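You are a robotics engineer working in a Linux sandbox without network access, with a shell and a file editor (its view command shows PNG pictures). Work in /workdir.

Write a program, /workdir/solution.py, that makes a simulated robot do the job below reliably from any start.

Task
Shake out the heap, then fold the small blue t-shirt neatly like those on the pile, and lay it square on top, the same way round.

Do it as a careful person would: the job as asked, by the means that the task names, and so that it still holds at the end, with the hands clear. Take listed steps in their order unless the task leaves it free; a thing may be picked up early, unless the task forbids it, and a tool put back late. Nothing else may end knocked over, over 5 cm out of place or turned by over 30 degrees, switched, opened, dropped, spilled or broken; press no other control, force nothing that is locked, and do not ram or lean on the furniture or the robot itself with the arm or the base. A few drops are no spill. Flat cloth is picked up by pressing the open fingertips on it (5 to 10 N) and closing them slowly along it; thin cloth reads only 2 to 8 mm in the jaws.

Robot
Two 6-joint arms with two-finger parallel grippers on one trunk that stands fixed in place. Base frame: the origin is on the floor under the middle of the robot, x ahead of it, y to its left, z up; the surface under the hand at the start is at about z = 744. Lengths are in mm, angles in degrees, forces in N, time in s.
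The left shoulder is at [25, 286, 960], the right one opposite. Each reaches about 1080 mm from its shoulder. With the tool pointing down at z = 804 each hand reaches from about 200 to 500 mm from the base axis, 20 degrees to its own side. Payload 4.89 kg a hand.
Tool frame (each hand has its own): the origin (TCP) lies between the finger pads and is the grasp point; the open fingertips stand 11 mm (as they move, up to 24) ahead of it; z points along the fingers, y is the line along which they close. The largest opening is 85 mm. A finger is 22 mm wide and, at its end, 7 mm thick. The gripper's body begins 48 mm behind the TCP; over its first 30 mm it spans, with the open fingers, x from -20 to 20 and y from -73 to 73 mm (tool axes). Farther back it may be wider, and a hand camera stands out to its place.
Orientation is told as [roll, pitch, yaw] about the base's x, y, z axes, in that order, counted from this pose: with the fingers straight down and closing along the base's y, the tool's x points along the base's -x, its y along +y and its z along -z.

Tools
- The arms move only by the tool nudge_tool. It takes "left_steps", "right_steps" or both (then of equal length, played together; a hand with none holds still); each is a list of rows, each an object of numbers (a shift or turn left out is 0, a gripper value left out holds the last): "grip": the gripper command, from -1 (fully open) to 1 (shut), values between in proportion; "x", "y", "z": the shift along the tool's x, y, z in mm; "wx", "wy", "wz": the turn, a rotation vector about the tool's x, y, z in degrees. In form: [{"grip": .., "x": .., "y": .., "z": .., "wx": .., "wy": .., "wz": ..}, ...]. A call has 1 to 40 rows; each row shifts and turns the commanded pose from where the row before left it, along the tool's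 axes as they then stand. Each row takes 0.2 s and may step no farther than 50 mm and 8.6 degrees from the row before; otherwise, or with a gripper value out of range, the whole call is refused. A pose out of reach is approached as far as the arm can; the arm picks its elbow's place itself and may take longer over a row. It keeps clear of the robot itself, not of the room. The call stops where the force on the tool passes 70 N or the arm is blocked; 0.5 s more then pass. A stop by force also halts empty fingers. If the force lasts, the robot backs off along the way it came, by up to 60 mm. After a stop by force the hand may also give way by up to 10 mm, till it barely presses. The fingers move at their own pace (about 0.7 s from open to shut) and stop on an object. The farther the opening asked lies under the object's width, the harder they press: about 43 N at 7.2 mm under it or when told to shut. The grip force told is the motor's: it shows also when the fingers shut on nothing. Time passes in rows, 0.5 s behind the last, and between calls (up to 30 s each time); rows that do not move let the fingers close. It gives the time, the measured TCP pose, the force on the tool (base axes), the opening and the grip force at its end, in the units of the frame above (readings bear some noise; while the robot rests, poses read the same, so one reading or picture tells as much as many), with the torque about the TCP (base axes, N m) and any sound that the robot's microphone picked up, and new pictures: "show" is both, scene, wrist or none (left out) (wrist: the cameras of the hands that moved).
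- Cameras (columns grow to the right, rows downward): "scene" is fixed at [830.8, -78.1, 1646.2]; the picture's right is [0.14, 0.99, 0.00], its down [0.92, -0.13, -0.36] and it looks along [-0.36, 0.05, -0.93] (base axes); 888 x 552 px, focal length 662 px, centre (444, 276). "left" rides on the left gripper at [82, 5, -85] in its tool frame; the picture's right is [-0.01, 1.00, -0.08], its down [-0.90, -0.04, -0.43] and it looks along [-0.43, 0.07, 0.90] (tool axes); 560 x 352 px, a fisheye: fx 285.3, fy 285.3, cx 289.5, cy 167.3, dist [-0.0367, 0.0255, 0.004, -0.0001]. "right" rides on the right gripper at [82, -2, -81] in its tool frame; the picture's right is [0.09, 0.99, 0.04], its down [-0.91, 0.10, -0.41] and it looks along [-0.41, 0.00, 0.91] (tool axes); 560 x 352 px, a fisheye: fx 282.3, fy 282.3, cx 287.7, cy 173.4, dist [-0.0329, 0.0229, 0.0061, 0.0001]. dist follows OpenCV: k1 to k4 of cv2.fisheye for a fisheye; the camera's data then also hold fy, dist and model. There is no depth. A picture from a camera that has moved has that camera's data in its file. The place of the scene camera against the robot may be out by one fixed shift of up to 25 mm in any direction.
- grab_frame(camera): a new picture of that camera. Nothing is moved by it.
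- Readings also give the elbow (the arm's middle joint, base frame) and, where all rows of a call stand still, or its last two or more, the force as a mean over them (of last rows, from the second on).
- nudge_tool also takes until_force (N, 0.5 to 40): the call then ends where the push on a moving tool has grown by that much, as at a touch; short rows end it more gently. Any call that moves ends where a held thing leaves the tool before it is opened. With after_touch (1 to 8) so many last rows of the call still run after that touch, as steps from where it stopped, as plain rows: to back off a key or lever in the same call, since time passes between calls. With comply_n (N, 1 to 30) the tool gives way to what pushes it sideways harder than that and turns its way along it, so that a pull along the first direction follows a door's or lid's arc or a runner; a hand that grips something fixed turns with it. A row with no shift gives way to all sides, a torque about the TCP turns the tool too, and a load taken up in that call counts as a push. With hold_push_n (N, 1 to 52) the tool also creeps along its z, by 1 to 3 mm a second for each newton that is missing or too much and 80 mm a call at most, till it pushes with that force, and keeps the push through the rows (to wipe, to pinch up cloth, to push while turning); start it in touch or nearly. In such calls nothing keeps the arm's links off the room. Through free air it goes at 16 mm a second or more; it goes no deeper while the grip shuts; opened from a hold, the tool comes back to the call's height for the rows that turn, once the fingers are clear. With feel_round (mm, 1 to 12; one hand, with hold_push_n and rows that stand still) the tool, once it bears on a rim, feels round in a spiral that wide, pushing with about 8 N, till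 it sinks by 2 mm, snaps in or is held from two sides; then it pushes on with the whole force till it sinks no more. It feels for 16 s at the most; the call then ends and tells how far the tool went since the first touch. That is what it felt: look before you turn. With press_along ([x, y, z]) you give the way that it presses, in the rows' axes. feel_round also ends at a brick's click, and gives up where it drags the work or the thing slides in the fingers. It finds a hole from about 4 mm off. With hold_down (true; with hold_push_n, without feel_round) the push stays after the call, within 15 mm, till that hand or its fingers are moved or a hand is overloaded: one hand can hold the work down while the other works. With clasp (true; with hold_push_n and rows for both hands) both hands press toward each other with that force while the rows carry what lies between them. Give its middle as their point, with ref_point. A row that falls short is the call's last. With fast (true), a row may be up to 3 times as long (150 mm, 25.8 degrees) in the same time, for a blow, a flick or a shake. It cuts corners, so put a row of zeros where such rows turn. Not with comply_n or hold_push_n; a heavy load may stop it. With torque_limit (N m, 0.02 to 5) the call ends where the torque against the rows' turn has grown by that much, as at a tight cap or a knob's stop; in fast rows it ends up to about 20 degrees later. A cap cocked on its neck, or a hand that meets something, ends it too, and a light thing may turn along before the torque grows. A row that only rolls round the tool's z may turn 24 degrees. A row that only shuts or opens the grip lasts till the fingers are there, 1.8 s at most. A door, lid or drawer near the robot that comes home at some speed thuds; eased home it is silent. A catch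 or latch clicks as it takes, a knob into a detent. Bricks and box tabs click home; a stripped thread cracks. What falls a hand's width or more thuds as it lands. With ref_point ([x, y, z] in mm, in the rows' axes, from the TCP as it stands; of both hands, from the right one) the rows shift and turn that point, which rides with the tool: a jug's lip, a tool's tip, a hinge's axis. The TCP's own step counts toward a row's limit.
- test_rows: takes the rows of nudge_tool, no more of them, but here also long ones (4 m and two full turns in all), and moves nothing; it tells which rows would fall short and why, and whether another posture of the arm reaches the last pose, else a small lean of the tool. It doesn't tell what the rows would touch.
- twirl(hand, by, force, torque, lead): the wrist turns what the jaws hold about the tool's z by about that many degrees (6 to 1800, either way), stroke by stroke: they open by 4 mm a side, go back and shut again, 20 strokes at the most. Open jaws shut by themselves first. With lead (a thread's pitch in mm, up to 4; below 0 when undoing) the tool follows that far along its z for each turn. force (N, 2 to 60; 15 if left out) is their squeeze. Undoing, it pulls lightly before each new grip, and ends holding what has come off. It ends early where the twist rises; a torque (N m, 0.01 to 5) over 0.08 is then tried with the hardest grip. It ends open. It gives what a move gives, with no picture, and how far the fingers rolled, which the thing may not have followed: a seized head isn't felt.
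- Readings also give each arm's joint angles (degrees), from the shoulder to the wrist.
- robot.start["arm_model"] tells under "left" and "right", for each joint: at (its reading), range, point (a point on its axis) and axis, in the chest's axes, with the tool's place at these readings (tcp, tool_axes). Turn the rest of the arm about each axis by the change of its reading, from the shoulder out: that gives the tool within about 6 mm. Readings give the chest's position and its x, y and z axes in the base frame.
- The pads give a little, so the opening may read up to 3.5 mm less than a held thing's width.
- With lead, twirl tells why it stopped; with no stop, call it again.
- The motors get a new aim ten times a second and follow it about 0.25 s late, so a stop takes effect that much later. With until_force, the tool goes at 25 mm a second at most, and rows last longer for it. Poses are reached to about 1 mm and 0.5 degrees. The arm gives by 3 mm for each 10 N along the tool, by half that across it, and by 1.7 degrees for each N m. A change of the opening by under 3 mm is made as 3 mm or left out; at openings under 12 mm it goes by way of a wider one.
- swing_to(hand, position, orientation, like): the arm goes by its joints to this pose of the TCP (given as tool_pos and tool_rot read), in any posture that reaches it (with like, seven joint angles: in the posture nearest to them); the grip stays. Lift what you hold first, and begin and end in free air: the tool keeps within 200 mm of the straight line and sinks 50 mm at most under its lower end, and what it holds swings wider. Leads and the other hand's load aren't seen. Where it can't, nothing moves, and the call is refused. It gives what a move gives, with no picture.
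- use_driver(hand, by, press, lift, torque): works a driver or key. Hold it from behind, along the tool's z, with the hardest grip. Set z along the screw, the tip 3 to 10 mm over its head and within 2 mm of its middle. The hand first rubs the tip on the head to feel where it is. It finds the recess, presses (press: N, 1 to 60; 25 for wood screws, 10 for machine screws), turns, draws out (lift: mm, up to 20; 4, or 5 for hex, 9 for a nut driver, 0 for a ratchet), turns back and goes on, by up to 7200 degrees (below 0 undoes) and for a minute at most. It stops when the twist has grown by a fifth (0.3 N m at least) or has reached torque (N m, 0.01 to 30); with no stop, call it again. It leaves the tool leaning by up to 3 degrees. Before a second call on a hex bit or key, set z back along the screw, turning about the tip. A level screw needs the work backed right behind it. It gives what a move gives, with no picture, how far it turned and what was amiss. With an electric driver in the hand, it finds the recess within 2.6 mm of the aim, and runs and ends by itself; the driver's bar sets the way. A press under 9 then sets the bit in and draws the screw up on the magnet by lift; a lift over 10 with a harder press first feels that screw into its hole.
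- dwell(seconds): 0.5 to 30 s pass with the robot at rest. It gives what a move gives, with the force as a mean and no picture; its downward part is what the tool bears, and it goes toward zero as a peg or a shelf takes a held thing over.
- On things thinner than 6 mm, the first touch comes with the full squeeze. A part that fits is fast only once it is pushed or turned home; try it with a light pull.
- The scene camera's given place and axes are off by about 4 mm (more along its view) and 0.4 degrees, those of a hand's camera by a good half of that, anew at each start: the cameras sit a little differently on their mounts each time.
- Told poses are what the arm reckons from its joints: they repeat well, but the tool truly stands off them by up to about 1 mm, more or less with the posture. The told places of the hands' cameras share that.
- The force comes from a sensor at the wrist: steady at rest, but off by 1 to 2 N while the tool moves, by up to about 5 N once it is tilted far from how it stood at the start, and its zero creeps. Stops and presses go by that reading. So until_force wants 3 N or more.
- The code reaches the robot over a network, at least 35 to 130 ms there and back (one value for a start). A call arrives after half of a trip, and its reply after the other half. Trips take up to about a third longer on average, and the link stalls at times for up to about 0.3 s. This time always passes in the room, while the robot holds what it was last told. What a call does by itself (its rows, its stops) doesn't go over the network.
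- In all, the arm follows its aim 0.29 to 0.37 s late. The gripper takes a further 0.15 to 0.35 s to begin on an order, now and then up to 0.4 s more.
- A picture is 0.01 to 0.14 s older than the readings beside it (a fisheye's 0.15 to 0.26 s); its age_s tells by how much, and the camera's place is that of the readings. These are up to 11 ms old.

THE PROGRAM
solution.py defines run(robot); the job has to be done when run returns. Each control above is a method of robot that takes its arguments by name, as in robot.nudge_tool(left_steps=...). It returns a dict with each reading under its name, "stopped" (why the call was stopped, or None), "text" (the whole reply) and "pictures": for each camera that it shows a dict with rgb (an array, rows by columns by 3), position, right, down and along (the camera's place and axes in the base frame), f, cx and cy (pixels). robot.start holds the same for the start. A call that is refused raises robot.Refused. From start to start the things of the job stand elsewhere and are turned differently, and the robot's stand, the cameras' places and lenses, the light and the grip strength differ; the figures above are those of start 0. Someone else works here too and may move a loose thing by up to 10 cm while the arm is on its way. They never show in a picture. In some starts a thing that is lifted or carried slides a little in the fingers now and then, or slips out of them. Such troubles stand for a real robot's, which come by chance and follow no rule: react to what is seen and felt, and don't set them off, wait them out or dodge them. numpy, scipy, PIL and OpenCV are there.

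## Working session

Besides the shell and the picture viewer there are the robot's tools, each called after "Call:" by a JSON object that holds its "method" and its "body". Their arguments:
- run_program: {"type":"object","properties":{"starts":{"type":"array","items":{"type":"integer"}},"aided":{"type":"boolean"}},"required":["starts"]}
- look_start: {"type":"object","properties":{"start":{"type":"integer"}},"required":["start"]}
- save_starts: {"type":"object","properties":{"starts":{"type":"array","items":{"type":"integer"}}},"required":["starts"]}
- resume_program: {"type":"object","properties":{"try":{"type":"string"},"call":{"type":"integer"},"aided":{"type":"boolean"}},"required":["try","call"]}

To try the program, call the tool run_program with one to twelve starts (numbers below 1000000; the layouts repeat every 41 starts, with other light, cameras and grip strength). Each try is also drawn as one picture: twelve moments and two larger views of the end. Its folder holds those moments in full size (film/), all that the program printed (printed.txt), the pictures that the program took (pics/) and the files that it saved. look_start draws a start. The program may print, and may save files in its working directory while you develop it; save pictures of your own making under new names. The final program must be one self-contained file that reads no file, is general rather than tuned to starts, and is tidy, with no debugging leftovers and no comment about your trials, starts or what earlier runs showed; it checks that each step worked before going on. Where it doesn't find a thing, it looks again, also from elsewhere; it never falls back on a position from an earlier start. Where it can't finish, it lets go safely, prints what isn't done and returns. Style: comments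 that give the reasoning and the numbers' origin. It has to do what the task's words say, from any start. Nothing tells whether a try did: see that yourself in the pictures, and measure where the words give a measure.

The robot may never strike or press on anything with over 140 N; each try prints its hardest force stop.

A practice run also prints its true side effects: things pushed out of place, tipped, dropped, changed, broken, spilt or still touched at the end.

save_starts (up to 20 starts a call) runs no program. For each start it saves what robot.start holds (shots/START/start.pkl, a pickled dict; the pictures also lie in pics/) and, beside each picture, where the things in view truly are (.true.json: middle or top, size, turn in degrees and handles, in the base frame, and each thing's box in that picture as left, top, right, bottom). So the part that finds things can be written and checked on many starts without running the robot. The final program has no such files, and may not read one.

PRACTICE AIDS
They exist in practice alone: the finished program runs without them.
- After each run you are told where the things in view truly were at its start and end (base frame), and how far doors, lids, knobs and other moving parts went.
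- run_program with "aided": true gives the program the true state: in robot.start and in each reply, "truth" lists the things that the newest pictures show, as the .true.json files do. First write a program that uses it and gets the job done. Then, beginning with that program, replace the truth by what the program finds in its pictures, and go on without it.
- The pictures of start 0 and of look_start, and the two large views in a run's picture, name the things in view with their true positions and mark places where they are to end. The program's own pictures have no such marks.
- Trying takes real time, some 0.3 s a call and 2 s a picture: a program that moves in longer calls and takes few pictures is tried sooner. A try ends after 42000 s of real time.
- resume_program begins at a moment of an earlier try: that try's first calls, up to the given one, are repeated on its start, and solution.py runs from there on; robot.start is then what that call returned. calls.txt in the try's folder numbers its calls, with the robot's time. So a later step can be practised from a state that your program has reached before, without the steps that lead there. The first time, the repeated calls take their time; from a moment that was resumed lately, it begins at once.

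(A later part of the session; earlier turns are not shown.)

View /workdir/pics/m1.png

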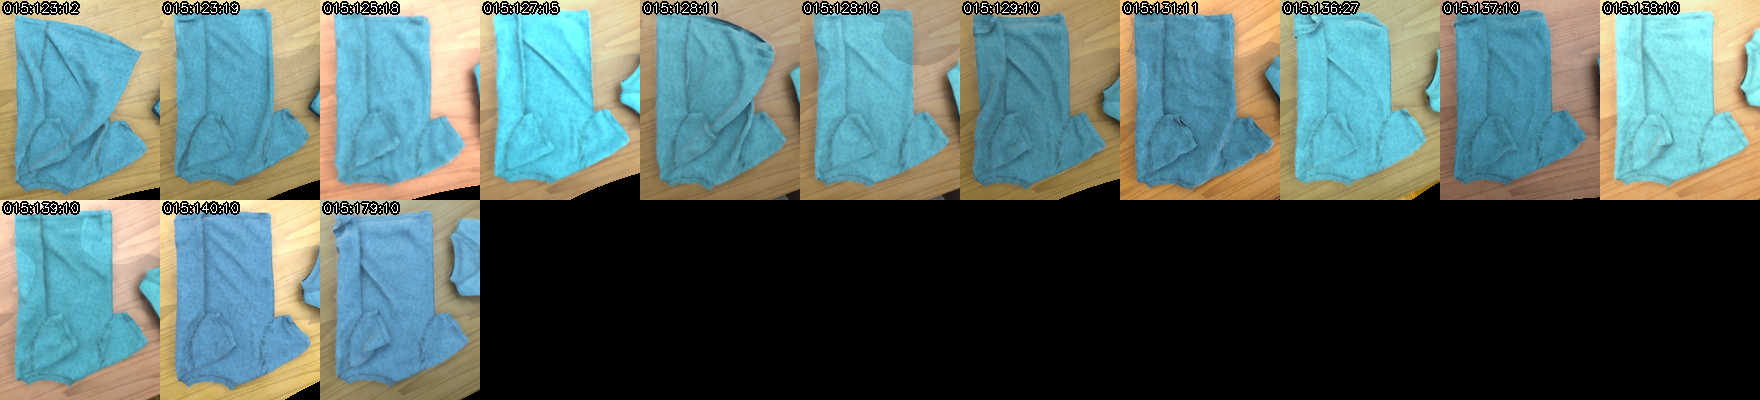

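```bash
cd /workdir; wc -l src/*.py; cat src/a_geo.py src/b_arm.py
```

```text
   94 src/a_geo.py
  154 src/b_arm.py
  141 src/c_body.py
   38 src/d_room.py
   98 src/e_view.py
  103 src/f_shirt.py
  115 src/g_hands.py
  102 src/h_look.py
  113 src/i_lay.py
  159 src/j_spread.py
  197 src/k_fold.py
 1314 total
import collections
import contextlib
import itertools

import cv2
import numpy as np
from scipy import ndimage as ndi
from scipy.linalg import block_diag
from scipy.spatial import cKDTree
from scipy.spatial.transform import Rotation

HANDS = ("left", "right")
LEFT, RIGHT = 0, 1
DOWN = np.diag([-1.0, 1.0, -1.0])  # tool axes at roll = pitch = yaw = 0
UP = np.array([0.0, 0.0, 1.0])


class Trouble(Exception):
    """A step did not work; the caller looks again and decides anew."""


class OutOfReach(Trouble):
    """No way was found for the arms, and nothing has moved."""


# ---------------------------------------------------------------- geometry

def norm(v):
    return np.linalg.norm(v, axis=-1)


def dot(a, b):
    return np.einsum("...i,...i->...", a, b)


def unit(v):
    v = np.asarray(v, float)
    return v / np.maximum(norm(v), 1e-9)[..., None]


def heading(v):
    return float(np.degrees(np.arctan2(v[1], v[0])))


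def toward(degrees):
    return np.array([np.cos(np.radians(degrees)), np.sin(np.radians(degrees))])


def wrap(degrees):
    return (degrees + 180.0) % 360.0 - 180.0


def turned(points, degrees):
    """Points (2D or 3D) turned about the vertical through the origin."""
    c, s = toward(degrees)
    out = np.array(points, float)
    out[..., :2] = out[..., :2] @ np.array([[c, s], [-s, c]])
    return out


class Frame:
    """A place and a heading on the table."""

    def __init__(self, origin, angle):
        self.origin, self.angle = np.asarray(origin, float), angle

    def place(self, points):
        return self.origin + turned(points, self.angle)

    def local(self, points):
        return turned(points - self.origin, -self.angle)


def project(cam, points):
    """Pixels of base-frame points; what lies behind the lens lands far outside."""
    d = np.asarray(points, float) - cam["position"]
    x, y, z = (d @ np.asarray(cam[k]) for k in ("right", "down", "along"))
    r = np.maximum(np.hypot(x, y), 1e-9)
    angle = np.arctan2(r, z)
    if cam.get("model") == "fisheye":
        bent = angle * np.polyval([*cam["dist"][::-1], 1.0], angle ** 2)
    else:
        bent = np.tan(np.minimum(angle, 1.45))
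    scale = np.where(angle < 1.45, bent, 50.0) / r
    return np.stack([cam["cx"] + cam["f"] * x * scale,
                     cam["cy"] + cam.get("fy", cam["f"]) * y * scale], -1)


def sample(image, pixels):
    """Image values at a 2D array of pixels, zero outside the picture."""
    pixels = pixels.astype(np.float32)
    return cv2.remap(image, pixels[..., 0], pixels[..., 1], cv2.INTER_LINEAR)


# ---------------------------------------------------------------- the arms
# A hand's pose is six numbers: the place of the shut fingertips, the lean of the
# fingers toward x and y (degrees), and the spin about the vertical.

TIP = 24.0  # shut fingertips ahead of the TCP
# Link sizes from robot.start["arm_model"]; the left arm mirrors the right one.
ARM_BASE = np.array([60.0, -420.0, 960.0])
UPPER_ARM, FOREARM, SHOULDER_OUT, WRIST_OUT, WRIST, HAND = 425.0, 392.0, 138.0, 134.0, 100.0, 242.3
# Capsules: foot, shoulder, upper arm, elbow, forearm, two wrist housings, gripper,
# knuckles, fingers, camera. They touch about where test_rows says that the links meet.
LINK_RADII = np.array([65.0, 62, 50, 62, 42, 44, 44, 44, 24, 14, 26])
NUDGES = 0.05 * np.eye(12).reshape(12, 1, 2, 6)  # of each number of a pair of poses, for slopes


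def tool_axes(pose):
    flat = np.reshape(pose, (-1, 6))
    lean = Rotation.from_rotvec(flat[:, [4, 3, 5]] * [1, -1, 0], degrees=True)
    spin = Rotation.from_rotvec(flat[:, 5:] * UP, degrees=True)
    return ((lean * spin).as_matrix() @ DOWN).reshape(np.shape(pose)[:-1] + (3, 3))


def pose_of(tcp, axes, spin_near):
    z = axes[:, 2]
    lean = unit(z[:2]) * np.degrees(np.arccos(np.clip(-z[2], -1, 1)))
    rest = DOWN @ tool_axes([0, 0, 0, *lean, 0]).T @ axes @ DOWN
    return np.array([*(tcp + TIP * z), *lean, spin_near + wrap(heading(rest[:, 0]) - spin_near)])


def posture(hand, poses):
    """Inverse kinematics, elbow up. Gives the capsules' ends (n, 11, 2, 3) and the
    room left to each limit of the arm (mm or degrees, negative when past it)."""
    mirror = np.array([1.0, 1.0 if hand == RIGHT else -1.0, 1.0])
    x, y, z = np.moveaxis(tool_axes(poses), -1, 0) * mirror
    tcp = poses[:, :3] * mirror - TIP * z
    head = tcp - HAND * z
    out = head - ARM_BASE
    radius = norm(out[:, :2])
    pan = np.arctan2(out[:, 1], out[:, 0]) - np.arcsin(np.minimum(WRIST_OUT / radius, 1))
    ahead = np.stack([np.cos(pan), np.sin(pan), 0 * pan], -1)
    side = np.cross(UP, ahead)
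    link = unit(np.cross(z, side))
    wrist2 = head - WRIST * link
    wrist1 = wrist2 - WRIST_OUT * side
    far, high = dot(wrist1 - ARM_BASE, ahead), wrist1[:, 2] - ARM_BASE[2]
    reach = np.hypot(far, high)
    bend = np.arccos(np.clip((reach ** 2 - UPPER_ARM ** 2 - FOREARM ** 2)
                             / (2 * UPPER_ARM * FOREARM), -1, 1))
    lift = np.arctan2(far, high) - np.arctan2(FOREARM * np.sin(bend),
                                              UPPER_ARM + FOREARM * np.cos(bend))
    base = ARM_BASE + 0 * tcp
    elbow = base + UPPER_ARM * (np.sin(lift)[:, None] * ahead + np.cos(lift)[:, None] * UP)
    pitch = np.degrees(lift + bend + np.arctan2(link[:, 2], dot(link, ahead)))
    swing = np.degrees(np.arcsin(dot(z, side)))
    about = np.degrees(pan) - mirror[1] * poses[:, 5]
    roll = about + wrap(np.degrees(np.arctan2(dot(np.cross(x, link), z), -dot(link, x))) - about)
    ends = np.array([
        (base - 150 * UP, base), (base, base + 180 * side),
        (base + SHOULDER_OUT * side, elbow + SHOULDER_OUT * side), (elbow + 180 * side, elbow),
        (elbow, wrist1), (wrist1 - 12 * side, wrist2), (wrist2 - 20 * link, head),
        (head - 20 * z, tcp - 110 * z), (tcp - 60 * z - 45 * y, tcp - 60 * z + 45 * y),
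        (tcp - 50 * z, tcp + 10 * z), (tcp - 95 * z - 45 * x, tcp - 92 * z + 84 * x)])
    room = np.stack([806 - reach, reach - 215, radius - 230, pitch + 55, 260 - pitch,
                     65 - abs(swing), 168 - abs(roll), np.degrees(lift) + 40], -1)
    return np.moveaxis(ends, 2, 0) * mirror, room


def gaps(ends_a, radii_a, ends_b, radii_b):
    """For each capsule of a, its distance to the nearest capsule of b."""
    a, b = ends_a[..., :, None, :, :], ends_b[..., None, :, :, :]
    u, v = a[..., 1, :] - a[..., 0, :], b[..., 1, :] - b[..., 0, :]
    w = a[..., 0, :] - b[..., 0, :]
    uu, uv, vv, uw, vw = dot(u, u), dot(u, v), dot(v, v), dot(u, w), dot(v, w)
    s = np.clip((uv * vw - vv * uw) / (uu * vv - uv ** 2 + 1e-6), 0, 1)
    t = np.clip((uv * s + vw) / vv, 0, 1)
    s = np.clip((uv * t - uw) / uu, 0, 1)
    return (norm(w + s[..., None] * u - t[..., None] * v) - radii_b).min(-1) - radii_a


class Planner:
    """Bends a two-handed path until both arms keep clear of each other and the room."""

    FIXED = 1e3  # weight of a number that must stay as given

    def __init__(self, table):
        self.table = table
        self.airer = None

    def shortfall(self, path):
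        """By how much each margin is missed at each of the (n, 2, 6) poses."""
        arms = [posture(hand, path[:, hand]) for hand in (LEFT, RIGHT)]
        apart = gaps(arms[LEFT][0][:, 1:], LINK_RADII[1:], arms[RIGHT][0][:, 3:], LINK_RADII[3:])
        room = [apart - np.where(LINK_RADII[1:] >= 50, 55, 35)]
        for ends, limits in arms:
            over = (ends[..., 2].min(-1) - LINK_RADII - self.table)[:, [5, 7, 8, 10]]
            room += [limits, over - [70, 45, 12, 35],
                     gaps(ends[:, 6:], LINK_RADII[6:], ends[:, :3], LINK_RADII[:3]) - 40]
            if self.airer:
                points = np.linspace(ends[:, 3:, 0], ends[:, 3:, 1], 9) - [*self.airer.origin, self.table]
                room.append(airer_distance(turned(points, -self.airer.angle)).min(0) - LINK_RADII[3:] - 42)
        return np.maximum(-np.concatenate(room, -1), 0)

    def worst(self, path):
        """The largest shortfall along a path, between its poses too."""
        return self.shortfall(np.linspace(path[:-1], path[1:], 6).reshape(-1, 2, 6)).max()

    @staticmethod
    def ties(path, first):
        """How changes of a path turn the line between the hands in their jaws, counted from one pose."""
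        line = unit(path[:, LEFT, :3] - path[:, RIGHT, :3])[:, None, None]
        slopes = np.degrees(line @ (tool_axes(path + NUDGES) - tool_axes(path))) / NUDGES.max()
        turns = block_diag(*slopes.reshape(12, -1, 6).transpose(1, 2, 0)).reshape(len(path), 6, -1)
        return (turns - turns[first]).reshape(-1, path.size)

    def refine(self, path, wish, weight, pinch=0, hands=(), evenness=1.0, steadiness=0.0):
        """Damped least squares on the distance from the wish, on unevenness and on missed margins.
        At the pose numbered pinch the jaws of hands slant as wished, and steadiness weighs how
        they wring the cloth from there on. Gives the path, its cost and its largest shortfall."""
        n = len(path)
        free = (weight < self.FIXED).ravel()
        steps = evenness * np.kron(np.diff(np.eye(n), axis=0), np.diag([0.04, 0.04, 0.04, 0.3, 0.3, 0.2] * 2))
        terms = np.vstack([np.diag(free * weight.ravel()), steps, steadiness * self.ties(wish, pinch)])
        stiff = terms.T @ terms
        levelled, slant = np.zeros((n, 2)), tool_axes(wish)[..., 2, 1]
        levelled[pinch, list(hands)] = 100.0

        def faults(paths):
            short = self.shortfall(paths.reshape(-1, 2, 6)).reshape(paths.shape[:-2] + (-1,))
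            return np.concatenate([short, levelled * (tool_axes(paths)[..., 2, 1] - slant)], -1)

        def cost(x, fault):
            return (fault ** 2).sum() + (x - wish).ravel() @ stiff @ (x - wish).ravel()

        fault, damping = faults(path), 0.03
        now = cost(path, fault)
        for _ in range(40 if free.any() else 0):
            slope = (faults(path + NUDGES) - fault) / NUDGES.max()
            hessian = stiff.copy()
            for i in range(n):
                hessian[12 * i:12 * i + 12, 12 * i:12 * i + 12] += slope[:, i] @ slope[:, i].T
            gradient = dot(slope, fault).T.ravel() + stiff @ (path - wish).ravel()
            hessian, step, gain = hessian[np.ix_(free, free)], np.zeros(12 * n), 0.0
            while gain <= 0 and damping < 1e3:
                step[free] = np.linalg.solve(hessian + damping * np.eye(free.sum()), -gradient[free])
                trial = path + step.reshape(path.shape) * min(1, 25 / (abs(step).max() + 1e-9))
                trial_fault = faults(trial)
                gain = now - cost(trial, trial_fault)
                damping *= 0.3 if gain > 0 else 5
            if gain > 0:
                path, fault, now = trial, trial_fault, now - gain
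            if gain <= 0.002 * now:
                break
        return path, now, abs(fault).max()
```

```bash
cd /workdir; cat src/c_body.py src/d_room.py
```

```text
# ---------------------------------------------------------------- moving

ROW_TIME = 0.2
FULL_OPEN = 85.0
PARKED = np.array([150.0, -60.0, 1080.0, 0.0, 0.0, 60.0])  # right hand, over the robot's own bench


class Body:
    """The two arms: plans paths, plays them as rows and keeps the commanded poses."""

    def __init__(self, robot, table):
        self.robot = robot
        self.reply = robot.start
        self.planner = Planner(table)
        self.aim = np.zeros((2, 6))
        self.aim = self.measured()

    def reading(self, name):
        return np.array([self.reply[f"{hand}_{name}"] for hand in HANDS], float)

    def measured(self):
        axes = Rotation.from_euler("xyz", self.reading("tool_rot"), degrees=True).as_matrix() @ DOWN
        return np.array([pose_of(*hand) for hand in zip(self.reading("tool_pos"), axes, self.aim[:, 5])])

    def off_aim(self):
        return norm((self.measured() - self.aim)[:, :3]).max()

    def picture(self, camera):
        return self.robot.grab_frame(camera=camera)["pictures"][camera]

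    def send(self, rows, **options):
        try:
            self.reply = self.robot.nudge_tool(**{f"{HANDS[h]}_steps": r for h, r in rows.items()}, **options)
        except self.robot.Refused as refusal:
            raise Trouble(f"a move was refused ({refusal})") from refusal

    def play(self, path, speed=225.0, opening=None, **options):
        """Goes through the (n, 2, 6) poses at that speed (mm/s); opening is {hand: mm}."""
        opening = opening or {}
        path = np.concatenate([self.aim[None], path])
        hands = [h for h in (LEFT, RIGHT) if h in opening or np.ptp(path[:, h], axis=0).max() > 0.01]
        if not hands:
            return
        shifts, turns = self.steps(path)
        if not options.get("fast"):
            rows = np.maximum(norm(shifts) / (speed * ROW_TIME), norm(turns) / 7.8).max(1) + 1e-6
            clock = np.concatenate([[0], np.cumsum(rows)])
            ticks = np.linspace(0, clock[-1], int(np.ceil(clock[-1])) + 1)
            path = np.apply_along_axis(lambda values: np.interp(ticks, clock, values), 0, path)
            shifts, turns = self.steps(path)
        rows = {h: as_rows(shifts[:, h], turns[:, h]) for h in hands}
        for hand, width in opening.items():
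            rows[hand][0].update(grip_row(width))
        for first in range(0, len(shifts), 40):
            self.send({h: r[first:first + 40] for h, r in rows.items()}, **options)
            self.aim = path[min(first + 40, len(shifts))].copy()
            # A hand that runs out of a quick move reads up to 10 mm behind its aim.
            if not self.reply["stopped"] and self.off_aim() > 12:
                self.reply = self.robot.dwell(seconds=0.5)
            if self.reply["stopped"] or self.off_aim() > 20:
                self.aim = self.measured()
                if "changed by as much" in (self.reply["stopped"] or ""):  # the touch that was asked for
                    return
                raise Trouble(self.reply["stopped"] or "a hand fell short of its aim")

    @staticmethod
    def steps(path):
        """Shifts and turns from pose to pose, in the tool's axes."""
        axes = tool_axes(path)
        back = axes[:-1].swapaxes(-1, -2)
        shifts = (back @ np.diff(path[..., :3] - TIP * axes[..., 2], axis=0)[..., None])[..., 0]
        turns = Rotation.from_matrix((back @ axes[1:]).reshape(-1, 3, 3)).as_rotvec(degrees=True)
        return shifts, turns.reshape(shifts.shape)

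    def in_reach(self, path):
        """Whether the robot itself agrees that it can follow the poses from where it is."""
        picks = np.unique(np.linspace(0, len(path) - 1, 40).round().astype(int))
        shifts, turns = self.steps(np.concatenate([self.aim[None], path[picks]]))
        rows = {f"{hand}_steps": as_rows(shifts[:, h], turns[:, h]) for h, hand in enumerate(HANDS)}
        return "fall short" not in self.robot.test_rows(**rows)["text"]

    def settle(self, seconds=0.5):
        """Rests in free air, where the hands stand at their aims."""
        self.reply = self.robot.dwell(seconds=seconds)
        self.aim = self.measured()

    def shifted(self, hands, shift):
        poses = self.aim.copy()
        poses[hands, :3] += shift
        return poses

    def leg(self, start, goal, give_way=0.0):
        """A bowed way between two pairs of poses; the right hand keeps aside by up to give_way mm."""
        count = int(max(norm((goal - start)[:, :3]).max() / 40, abs(goal - start)[:, 3:].max() / 15)) + 4
        shares = np.linspace(0, 1, count)[:, None, None]
        wish = start + (goal - start) * shares
        bulge = np.sin(np.pi * shares[:, 0]) ** 0.5
        wish[:, :, 2] += bulge * np.minimum([60 + give_way / 2, 60], 0.5 * norm((goal - start)[:, :2]) + give_way)
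        wish[:, RIGHT, :2] += give_way * bulge * unit(PARKED[:2] - wish[:, RIGHT, :2])
        weight = np.tile([0.01, 0.01, 0.1, 0.01, 0.01, 0.01], (count, 2, 1))
        weight[[0, -1]] = Planner.FIXED
        if not give_way:
            weight[:, abs(goal - start).max(1) < 0.01] = Planner.FIXED
        return self.planner.refine(wish, wish, weight)[0]

    def route(self, start, goal):
        """A clear way for both hands, at once or else one after the other; None if there is none."""
        allowed = max(10, 2 + self.planner.shortfall(np.array([start, goal])).max())
        left_first, right_first = np.array([[goal[LEFT], start[RIGHT]], [start[LEFT], goal[RIGHT]]])
        for stops, give_way in (([], 0), ([left_first], 0), ([right_first], 0), ([], 150), ([], 300)):
            stops = [start, *stops, goal]
            path = np.vstack([self.leg(a, b, give_way) for a, b in zip(stops, stops[1:])])
            if self.planner.worst(path) <= allowed:
                return path
        return None

    def travel(self, goal, opening=None):
        path = self.route(self.aim, np.array(goal))
        if path is None:
            raise Trouble("no clear way for the arms")
        self.play(path[1:], opening=opening)

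    def aim_camera(self, eye, lean, spin=0.0):
        """Brings the left camera to the place eye, the right hand out of its view."""
        pose = np.array([0, 0, 0, *lean, spin], float)
        pose[:3] = eye - tool_axes(pose) @ [80, 0, -83 - TIP]  # the camera's place on the hand
        wish = np.array([[pose, PARKED]])
        weight = np.array([[[0.05, 0.05, 0.02, 0.2, 0.2, 0.2], [Planner.FIXED] * 6]])
        self.travel(self.planner.refine(wish, wish, weight)[0][0], opening={LEFT: FULL_OPEN})
        self.settle()  # pictures are up to 0.26 s older than their poses
        return self.picture("left")


def as_rows(shifts, turns):
    return [dict(zip(("x", "y", "z", "wx", "wy", "wz"), row)) for row in np.hstack([shifts, turns]).tolist()]


def grip_row(width):
    return {"grip": float(1 - 2 * width / FULL_OPEN)}


# ---------------------------------------------------------------- the airer

# Its bars about the crossing of the side that faces the table (z from the table top),
# triangulated from pictures: two slanted poles, two top rails, two middle rails.
AIRER = np.array([[[0, 0, -22], [-211, 0, 553]], [[0, 0, -22], [211, 0, 553]],
                  [[-211, 0, 553], [-211, -600, 553]], [[211, 0, 553], [211, -600, 553]],
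                  [[-128, 0, 318], [-128, -600, 318]], [[128, 0, 318], [128, -600, 318]]], float)


def airer_distance(points):
    """From the wedge that the bars enclose, in the airer's own frame; negative inside."""
    x, y, z = np.moveaxis(points, -1, 0)
    beyond = np.stack([y, z - 553, 0.939 * abs(x) - 0.344 * (z + 22)], -1)
    return norm(np.maximum(beyond, 0)) + np.minimum(beyond.max(-1), 0)


def find_airer(cams, table):
    """Places the airer's bars where all pictures show thin white lines."""
    lines = []
    for cam in cams:
        pale = cv2.GaussianBlur(cam["rgb"].min(-1).astype(np.float32), (0, 0), 1.0)
        lines.append(np.minimum(cv2.morphologyEx(pale, cv2.MORPH_TOPHAT, np.ones((21, 21))), 70))
    shares = np.linspace(0.05, 1, 16)[:, None]
    marks = np.concatenate([a + (b - a) * shares * (1 if i < 2 else 0.2)  # washing hides the rails
                            for i, (a, b) in enumerate(AIRER[:4])])
    best = np.array([650.0, -170.0, 0.0])
    for span, step, blur in ((200, 10, 4.0), (16, 4, 1.5)):
        shifts = np.arange(-span, span + 1.0, step)
        places = np.array([(best[0] + x, best[1] + y, table) for x in shifts for y in shifts])
        images = [cv2.GaussianBlur(line, (0, 0), blur) for line in lines]
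        yaws = best[2] + np.linspace(-1, 1, 9) * (2 + span / 20)
        scores = np.array([sum(sample(image, project(cam, places[:, None] + turned(marks, yaw))).mean(1)
                               for image, cam in zip(images, cams)) for yaw in yaws])
        i, j = np.unravel_index(scores.argmax(), scores.shape)
        best = np.array([*places[j, :2], yaws[i]])
    return Frame(best[:2], best[2])
```

```bash
cd /workdir; cat src/e_view.py src/f_shirt.py src/g_hands.py
```

```text
# ---------------------------------------------------------------- the table from above

CELL = 2.0  # mm a cell of the top view
CORNER = np.array([150.0, -300.0])  # base-frame place of its first cell
CELLS = (480, 680)


def to_cell(points):
    return (np.asarray(points)[..., :2] - CORNER) / CELL


def blueness(rgb):
    """Above zero on blue and teal cloth, below on wood, whatever the brightness."""
    r, g, b = np.moveaxis(cv2.GaussianBlur(rgb.astype(np.float32), (0, 0), 0.7), -1, 0)
    return (b - r) / (r + g + b + 30)


class TopView:
    """Pictures laid onto a level plane, less what the arms hide."""

    def __init__(self, shots, height):
        self.points = np.moveaxis(np.indices(CELLS), 0, -1) * CELL + CORNER
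        plane = np.dstack([self.points, np.full(CELLS, height)])
        best = np.zeros(CELLS, np.float32)
        self.rgb = np.zeros(CELLS + (3,), np.uint8)
        for cam, poses in shots:
            pixels = project(cam, plane)
            quality = sample(self.clear_part(cam, poses), pixels)
            self.rgb[quality > best] = sample(cam["rgb"], pixels)[quality > best]
            best = np.maximum(best, quality)
        self.seen = best > 2
        self.blue = blueness(self.rgb)
        self.wood = np.median(self.blue[self.seen & (self.blue < 0.03)])

    @staticmethod
    def clear_part(cam, poses):
        """For each pixel, its distance from the picture's rim and from the arms."""
        clear = np.zeros(cam["rgb"].shape[:2], np.uint8)
        clear[1:-1, 1:-1] = 1
        balls = []
        for hand in (LEFT, RIGHT):
            ends, axes = posture(hand, poses[hand][None])[0][0], tool_axes(poses[hand])
            links = list(zip(ends, LINK_RADII))
            if norm(cam["position"] - poses[hand, :3]) < 200:  # its own hand: only the open fingers show
                links = links[:7] + [(poses[hand, :3] + np.array(ends) * [1, side, 1] @ axes.T, radius)
                                     for side in (-1, 1) for ends, radius in
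                                     (([[0, 47, -20], [0, 50, -55]], 15), ([[0, 72, -60], [0, 30, -68]], 19))]
            balls += [(centre, radius) for (a, b), radius in links for centre in np.linspace(a, b, 12)]
        for centre, radius in balls:
            size = 1.1 * cam["f"] * np.arcsin(min(1, radius / norm(centre - cam["position"])))
            cv2.circle(clear, tuple(map(int, project(cam, centre))), int(size), 0, -1)
        return cv2.distanceTransform(clear, cv2.DIST_L2, 3)

    def cloths(self, without=None):
        """Masks of the blue things, with their prints filled in; without are points round one to leave out."""
        sure = self.seen & (self.blue > 0.06)
        if sure.sum() < 500:
            return []
        mask = self.seen & (self.blue > max(0.0, (self.wood + np.median(self.blue[sure])) / 2))
        if without is not None:
            hull = cv2.convexHull(to_cell(without)[:, ::-1].round().astype(np.int32))
            mask = cv2.fillConvexPoly(mask.astype(np.uint8), hull, 0) > 0
        labels, count = ndi.label(ndi.binary_fill_holes(ndi.binary_opening(mask)))
        return [labels == i + 1 for i in range(count) if (sure & (labels == i + 1)).sum() * CELL ** 2 > 6000]


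def depth(mask):
    return ndi.distance_transform_edt(mask) * CELL


def parted(mask):
    """Things that touch, cut apart where they are joined by less than 90 mm."""
    cores, count = ndi.label(ndi.binary_propagation(depth(mask) > 55, mask=depth(mask) > 45))
    owner = cores[tuple(ndi.distance_transform_edt(cores == 0, return_distances=False, return_indices=True))]
    return [mask & (owner == i + 1) for i in range(count)] or [mask]


def with_print(mask):
    """A print that runs over a folded edge leaves a deep bay in the mask, which is filled here."""
    hull = cv2.fillConvexPoly(np.zeros(CELLS, np.uint8), cv2.convexHull(np.argwhere(mask)[:, ::-1]), 1) > 0
    bays = ndi.binary_opening(hull & ~mask)
    return ndi.binary_fill_holes(mask | ndi.binary_propagation(bays & (depth(hull) > 45), mask=bays))


def outline(mask):
    """A mask's rim as base-frame points 2 mm apart, anticlockwise from above."""
    rim = max(cv2.findContours(mask.astype(np.uint8), cv2.RETR_EXTERNAL, cv2.CHAIN_APPROX_NONE)[0], key=len)
    rim = ndi.gaussian_filter1d(rim[:, 0, ::-1] * CELL + CORNER, 1.0, axis=0, mode="wrap")
    return resampled(rim if cv2.contourArea(rim.astype(np.float32), True) > 0 else rim[::-1], 2.0)


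def resampled(loop, spacing):
    loop = np.vstack([loop, loop[:1]])
    run = np.concatenate([[0], np.cumsum(norm(np.diff(loop, axis=0)))])
    at = np.linspace(0, run[-1], int(run[-1] / spacing), endpoint=False)
    return np.stack([np.interp(at, run, loop[:, k]) for k in (0, 1)], -1)


# ---------------------------------------------------------------- the shirt

def stroke(corners):
    """A stretch of outline as complex points 2 mm apart."""
    corners = np.array(corners, float) @ [1, 1j]
    run = np.concatenate([[0], np.cumsum(abs(np.diff(corners)))])
    return np.interp(np.linspace(0, run[-1], int(run[-1] / 2) + 1), run, corners)


def both_sides(half):
    return [(along, -aside) for along, aside in half[:0:-1]] + half


# The cut of the shirt, measured on pictures of it lying flat: first along it toward
# the collar, then to the left. Both stretches run anticlockwise, as outlines do.
LENGTH, HALF_BODY, HALF_SPAN = 430.0, 156.0, 247.0
NECKLINE = [(-14, 0), (-12, 22), (-7, 42), (0, 54), (-10, 64)]
YOKE = stroke(both_sides(NECKLINE + [(-31, 108)]))
COLLAR = stroke(both_sides(NECKLINE + [(-14, 72)]))
HEM = stroke(both_sides([(0, 0), (0, -HALF_BODY), (110, -HALF_BODY)]))


class Cloth:
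    """One blue thing in a top view."""

    def __init__(self, view, mask):
        self.points = view.points[mask]
        self.middle = self.points.mean(0)
        self.area = mask.sum() * CELL ** 2
        self.rim = outline(mask)
        self.whole = view.seen[ndi.binary_dilation(mask, iterations=2)].all()
        self.printed = view.points[ndi.binary_erosion(mask) & (view.blue < 0.25 * np.median(view.blue[mask]))]
        self.print_area = len(self.printed) * CELL ** 2

    def nearest(self, point):
        return self.rim[norm(self.rim - point).argmin()]

    def inward(self, point):
        return unit(self.points[norm(self.points - point) < 45].mean(0) - point)

    def ends(self):
        """The two points of the rim that are farthest apart."""
        apart = norm(self.rim[:, None] - self.rim)
        return self.rim[list(np.unravel_index(apart.argmax(), apart.shape))]

    def tips(self):
        """Points of the rim that stick out, the boldest first."""
        radius = norm(self.rim - self.middle)
        bold = radius - 0.6 * ndi.gaussian_filter1d(radius, 25, mode="wrap")
        peaks = np.flatnonzero(bold == ndi.maximum_filter1d(bold, 25, mode="wrap"))
        return self.rim[peaks[np.argsort(-bold[peaks])]]

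    def matches(self, part):
        """Where a stretch of the cut fits the rim: (misfit in mm, frame), the best first."""
        rim, tree, shape = self.rim @ [1, 1j], cKDTree(self.rim), part - part.mean()

        def laid_on(points):
            middle = points.mean(-1, keepdims=True)
            turn = np.exp(1j * np.angle((points - middle) @ shape.conj()))[..., None]
            return middle + turn * shape, turn

        stretches = rim[(np.arange(len(rim))[:, None] + np.arange(len(part))) % len(rim)]
        rough = abs(laid_on(stretches)[0] - stretches).mean(1)
        found = []
        for points in stretches[rough == ndi.minimum_filter1d(rough, 21, mode="wrap")]:
            for _ in range(25):
                laid, (turn,) = laid_on(points)
                misfit, closest = tree.query(np.c_[laid.real, laid.imag])
                points = rim[closest]
            origin = laid[0] - turn * part[0]
            found.append((np.sqrt(np.mean(misfit ** 2)), Frame([origin.real, origin.imag], np.angle(turn, deg=True))))
        return sorted(found, key=lambda match: match[0])


class Oblong(Frame):
    """A folded shirt: its frame lies midway between its ends and sides and heads for the collar."""

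    def __init__(self, cloth, rough_angle):
        # Chords along a rectangle's four sides all point one way once their angles are taken fourfold.
        chords = turned(np.roll(cloth.rim, -8, 0) - np.roll(cloth.rim, 8, 0), -rough_angle)
        super().__init__(cloth.middle, rough_angle + np.angle(((chords @ [1, 1j]) ** 4).sum(), deg=True) / 4)
        along, aside = self.local(cloth.rim).T
        self.length, centre = np.ptp(along), (along.min() + along.max()) / 2
        mid = abs(along - centre) < 0.32 * self.length  # the corners are rounded
        left, right = (np.polyfit(along[part] - centre, aside[part], 1)
                       for part in (mid & (aside > aside[mid].mean()), mid & (aside < aside[mid].mean())))
        self.origin = self.place([centre, (left + right)[1] / 2])
        self.angle += np.degrees(np.arctan((left + right)[0] / 2))
        self.width, self.taper = (left - right)[1], (left - right)[0] * self.length
        self.rim, self.printed = self.local(cloth.rim), self.local(cloth.printed)
        self.bulge = abs(self.rim[:, 1]).max() - self.width / 2
        self.fill = cloth.area / (self.length * self.width)

    def print_place(self):
        """How far the print's tip lies from the folded end, and how far off the middle line."""
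        return np.array([np.percentile(self.printed[:, 0], 95) + self.length / 2, self.printed[:, 1].mean()])

    def edge(self, inside, way):
        """Where the rim is crossed on going that way from a point inside, all in its own frame."""
        ahead, beside = turned(self.rim - inside, -heading(way)).T
        return inside + np.median(ahead[np.argsort(abs(beside) + 1e3 * (ahead < 0))[:9]]) * np.array(way)


# ---------------------------------------------------------------- handling cloth

TABLE_GUESS = 744.0  # from the brief; the true height is felt at the start
HOVER = 70.0  # fingertips over the cloth before a pinch and after letting go
LET_GO = 26.0  # an opening that frees the cloth without shoving it
SLACK = 11.0  # a plan may use up this much of the arms' margins, about a third
BOTH = [LEFT, RIGHT]


def filled(corners, step=70.0):
    """The poses (..., 6) with more in between, at most step mm or 20 degrees apart."""
    corners = np.array(corners, float)
    poses = [corners[0]]
    for a, b in zip(corners, corners[1:]):
        count = max(norm((b - a)[..., :3]).max() / step, abs(b - a)[..., 3:].max() / 20)
        poses += list(np.linspace(a, b, int(count) + 2)[1:])
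    return np.array(poses)


class Handler(Body):
    """Pinching, carrying and laying down cloth."""

    way = None  # the path of the last carry

    @property
    def table(self):
        return self.planner.table

    def feel_table(self, spot):
        """Touches bare table with the shut left fingers."""
        self.travel([[*spot, TABLE_GUESS + 30, 0, 0, 0], PARKED], opening={LEFT: 0.0})
        self.play([self.shifted([LEFT], -60 * UP)], speed=15, until_force=5)
        if not self.reply["stopped"]:
            raise Trouble("the table was not felt")
        self.settle()
        self.planner.table = self.aim[LEFT, 2]
        self.play([self.shifted([LEFT], 30 * UP)])

    def plan_carry(self, tracks, closings, twists, slack=SLACK, steadiness=0.0):
        """The best way to pinch and carry. tracks is {hand: (n, 6) wished poses}, with heights
        over the table and spins from that of the pinch, where they start; closings is {hand:
        the heading along which its jaws should close}, give or take one of twists.
        Gives (cost, path) with a hovering pose added at each end, or None."""
        hands = list(tracks)
        count = len(tracks[hands[0]]) + 2
        wish = np.tile([self.aim[LEFT], PARKED], (count, 1, 1))
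        weight = np.full(wish.shape, Planner.FIXED)
        for hand, track in tracks.items():
            wish[:, hand] = track[[0, *range(count - 2), -1]] + [0, 0, self.table, 0, 0, 0]
            wish[[0, -1], hand, :3] -= HOVER * tool_axes(track[[0, -1]])[..., 2]
            weight[:, hand, 3:] = [0.04, 0.04, 0.08]  # in the air the hands may lean as they need
            weight[[1, -2], hand, 3:] = [0.18, 0.18, 0.3]
            weight[:2, hand, 5] = Planner.FIXED
        # The search starts with the right hand leaned out as far as its reach of some 850 mm asks.
        out = wish[:, RIGHT, :2] - ARM_BASE[:2]
        leaned = np.zeros(wish.shape)
        leaned[:, RIGHT, 3:5] = unit(out) * np.clip((norm(out) - 850) / 4 + (wish[:, RIGHT, 2] - self.table) / 15, 0, 50)[:, None]
        choices = [[(spin, twist) for twist in twists for spin in wrap(closings[hand]) + twist + np.arange(-450, 451, 180)
                    if abs(spin + wish[:, hand, 5] - (15, 50)[hand]).max() < 175] for hand in hands]
        tried = []
        for choice in itertools.product(*choices):
            guess = wish.copy()
            guess[:, hands, 5] += [spin for spin, _ in choice]
            # A quick trial on four poses picks the spins worth planning in full.
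            few = [1, count // 3, 2 * count // 3, count - 2]
            _, cost, short = self.planner.refine((guess + leaned)[few], guess[few], weight[few], 0, hands, 0.3, steadiness)
            extra = sum(0.1 * twist ** 2 for _, twist in choice) + 0.05 * abs(guess[0] - self.aim)[:, 5].max()
            tried.append((cost + extra + 20 * short, extra, guess))
        plans = []
        for _, extra, guess in sorted(tried, key=lambda t: t[0])[:5]:
            path, cost, short = self.planner.refine(guess + leaned, guess, weight, 1, hands, 1.0, steadiness)
            way = self.route(self.aim, path[0]) if short < slack and self.planner.worst(path) < slack + 2 else None
            if way is not None and self.in_reach(np.concatenate([way, path])):
                plans.append((cost + extra, path))
            if len(plans) == 2 or plans and plans[0][0] < 40:
                break
        return min(plans, key=lambda plan: plan[0], default=None)

    def pinch(self, path, hands, opening, height, sweep=(0, 0), push=7):
        """Goes to the first two poses of a planned carry and pinches the cloth there; from that
        height over the table the hands feel their way down. They move by sweep as they close."""
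        self.way, sweep = path, np.pad(sweep, (0, 4))
        path = path[:2] - sweep
        self.travel(path[0], opening={hand: opening for hand in hands})
        near = path[1].copy()
        near[hands, 2] += height
        self.play([near], speed=150)
        sinking = hands
        while sinking:
            low = self.aim.copy()
            low[sinking, 2] = path[1, sinking, 2] - 4
            self.play([low], speed=20, until_force=5)
            stop = self.reply["stopped"]
            sinking = [h for h in sinking if len(sinking) > 1 and stop and f"({HANDS[h]}" not in stop
                       and self.aim[h, 2] > path[1, h, 2] + 6]
        widths = np.linspace(opening, 0, int(opening / 8) + 1)[1:]
        swept = self.aim + sweep
        shifts, turns = self.steps(np.linspace(self.aim, swept, len(widths) + 1))
        self.send({h: [{**row, **grip_row(width)} for row, width in zip(as_rows(shifts[:, h], turns[:, h]), widths)]
                   + [{}] * 3 * bool(sweep.any()) for h in hands}, hold_push_n=push)
        self.aim = swept
        # The press moved the aim along the fingers: to where they are, plus 2 mm that the arm gives.
        for hand in hands:
            along = tool_axes(self.aim[hand])[:, 2]
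            self.aim[hand, :3] += along * ((self.measured() - self.aim)[hand, :3] @ along + 2)
        self.check_hold(hands)

    def check_hold(self, hands):
        if self.reading("grip_width")[hands].min() < 0.8:
            raise Trouble("the cloth is not in the jaws")

    def set_jaws(self, hands, opening):
        self.send({hand: [grip_row(opening)] for hand in hands})
```

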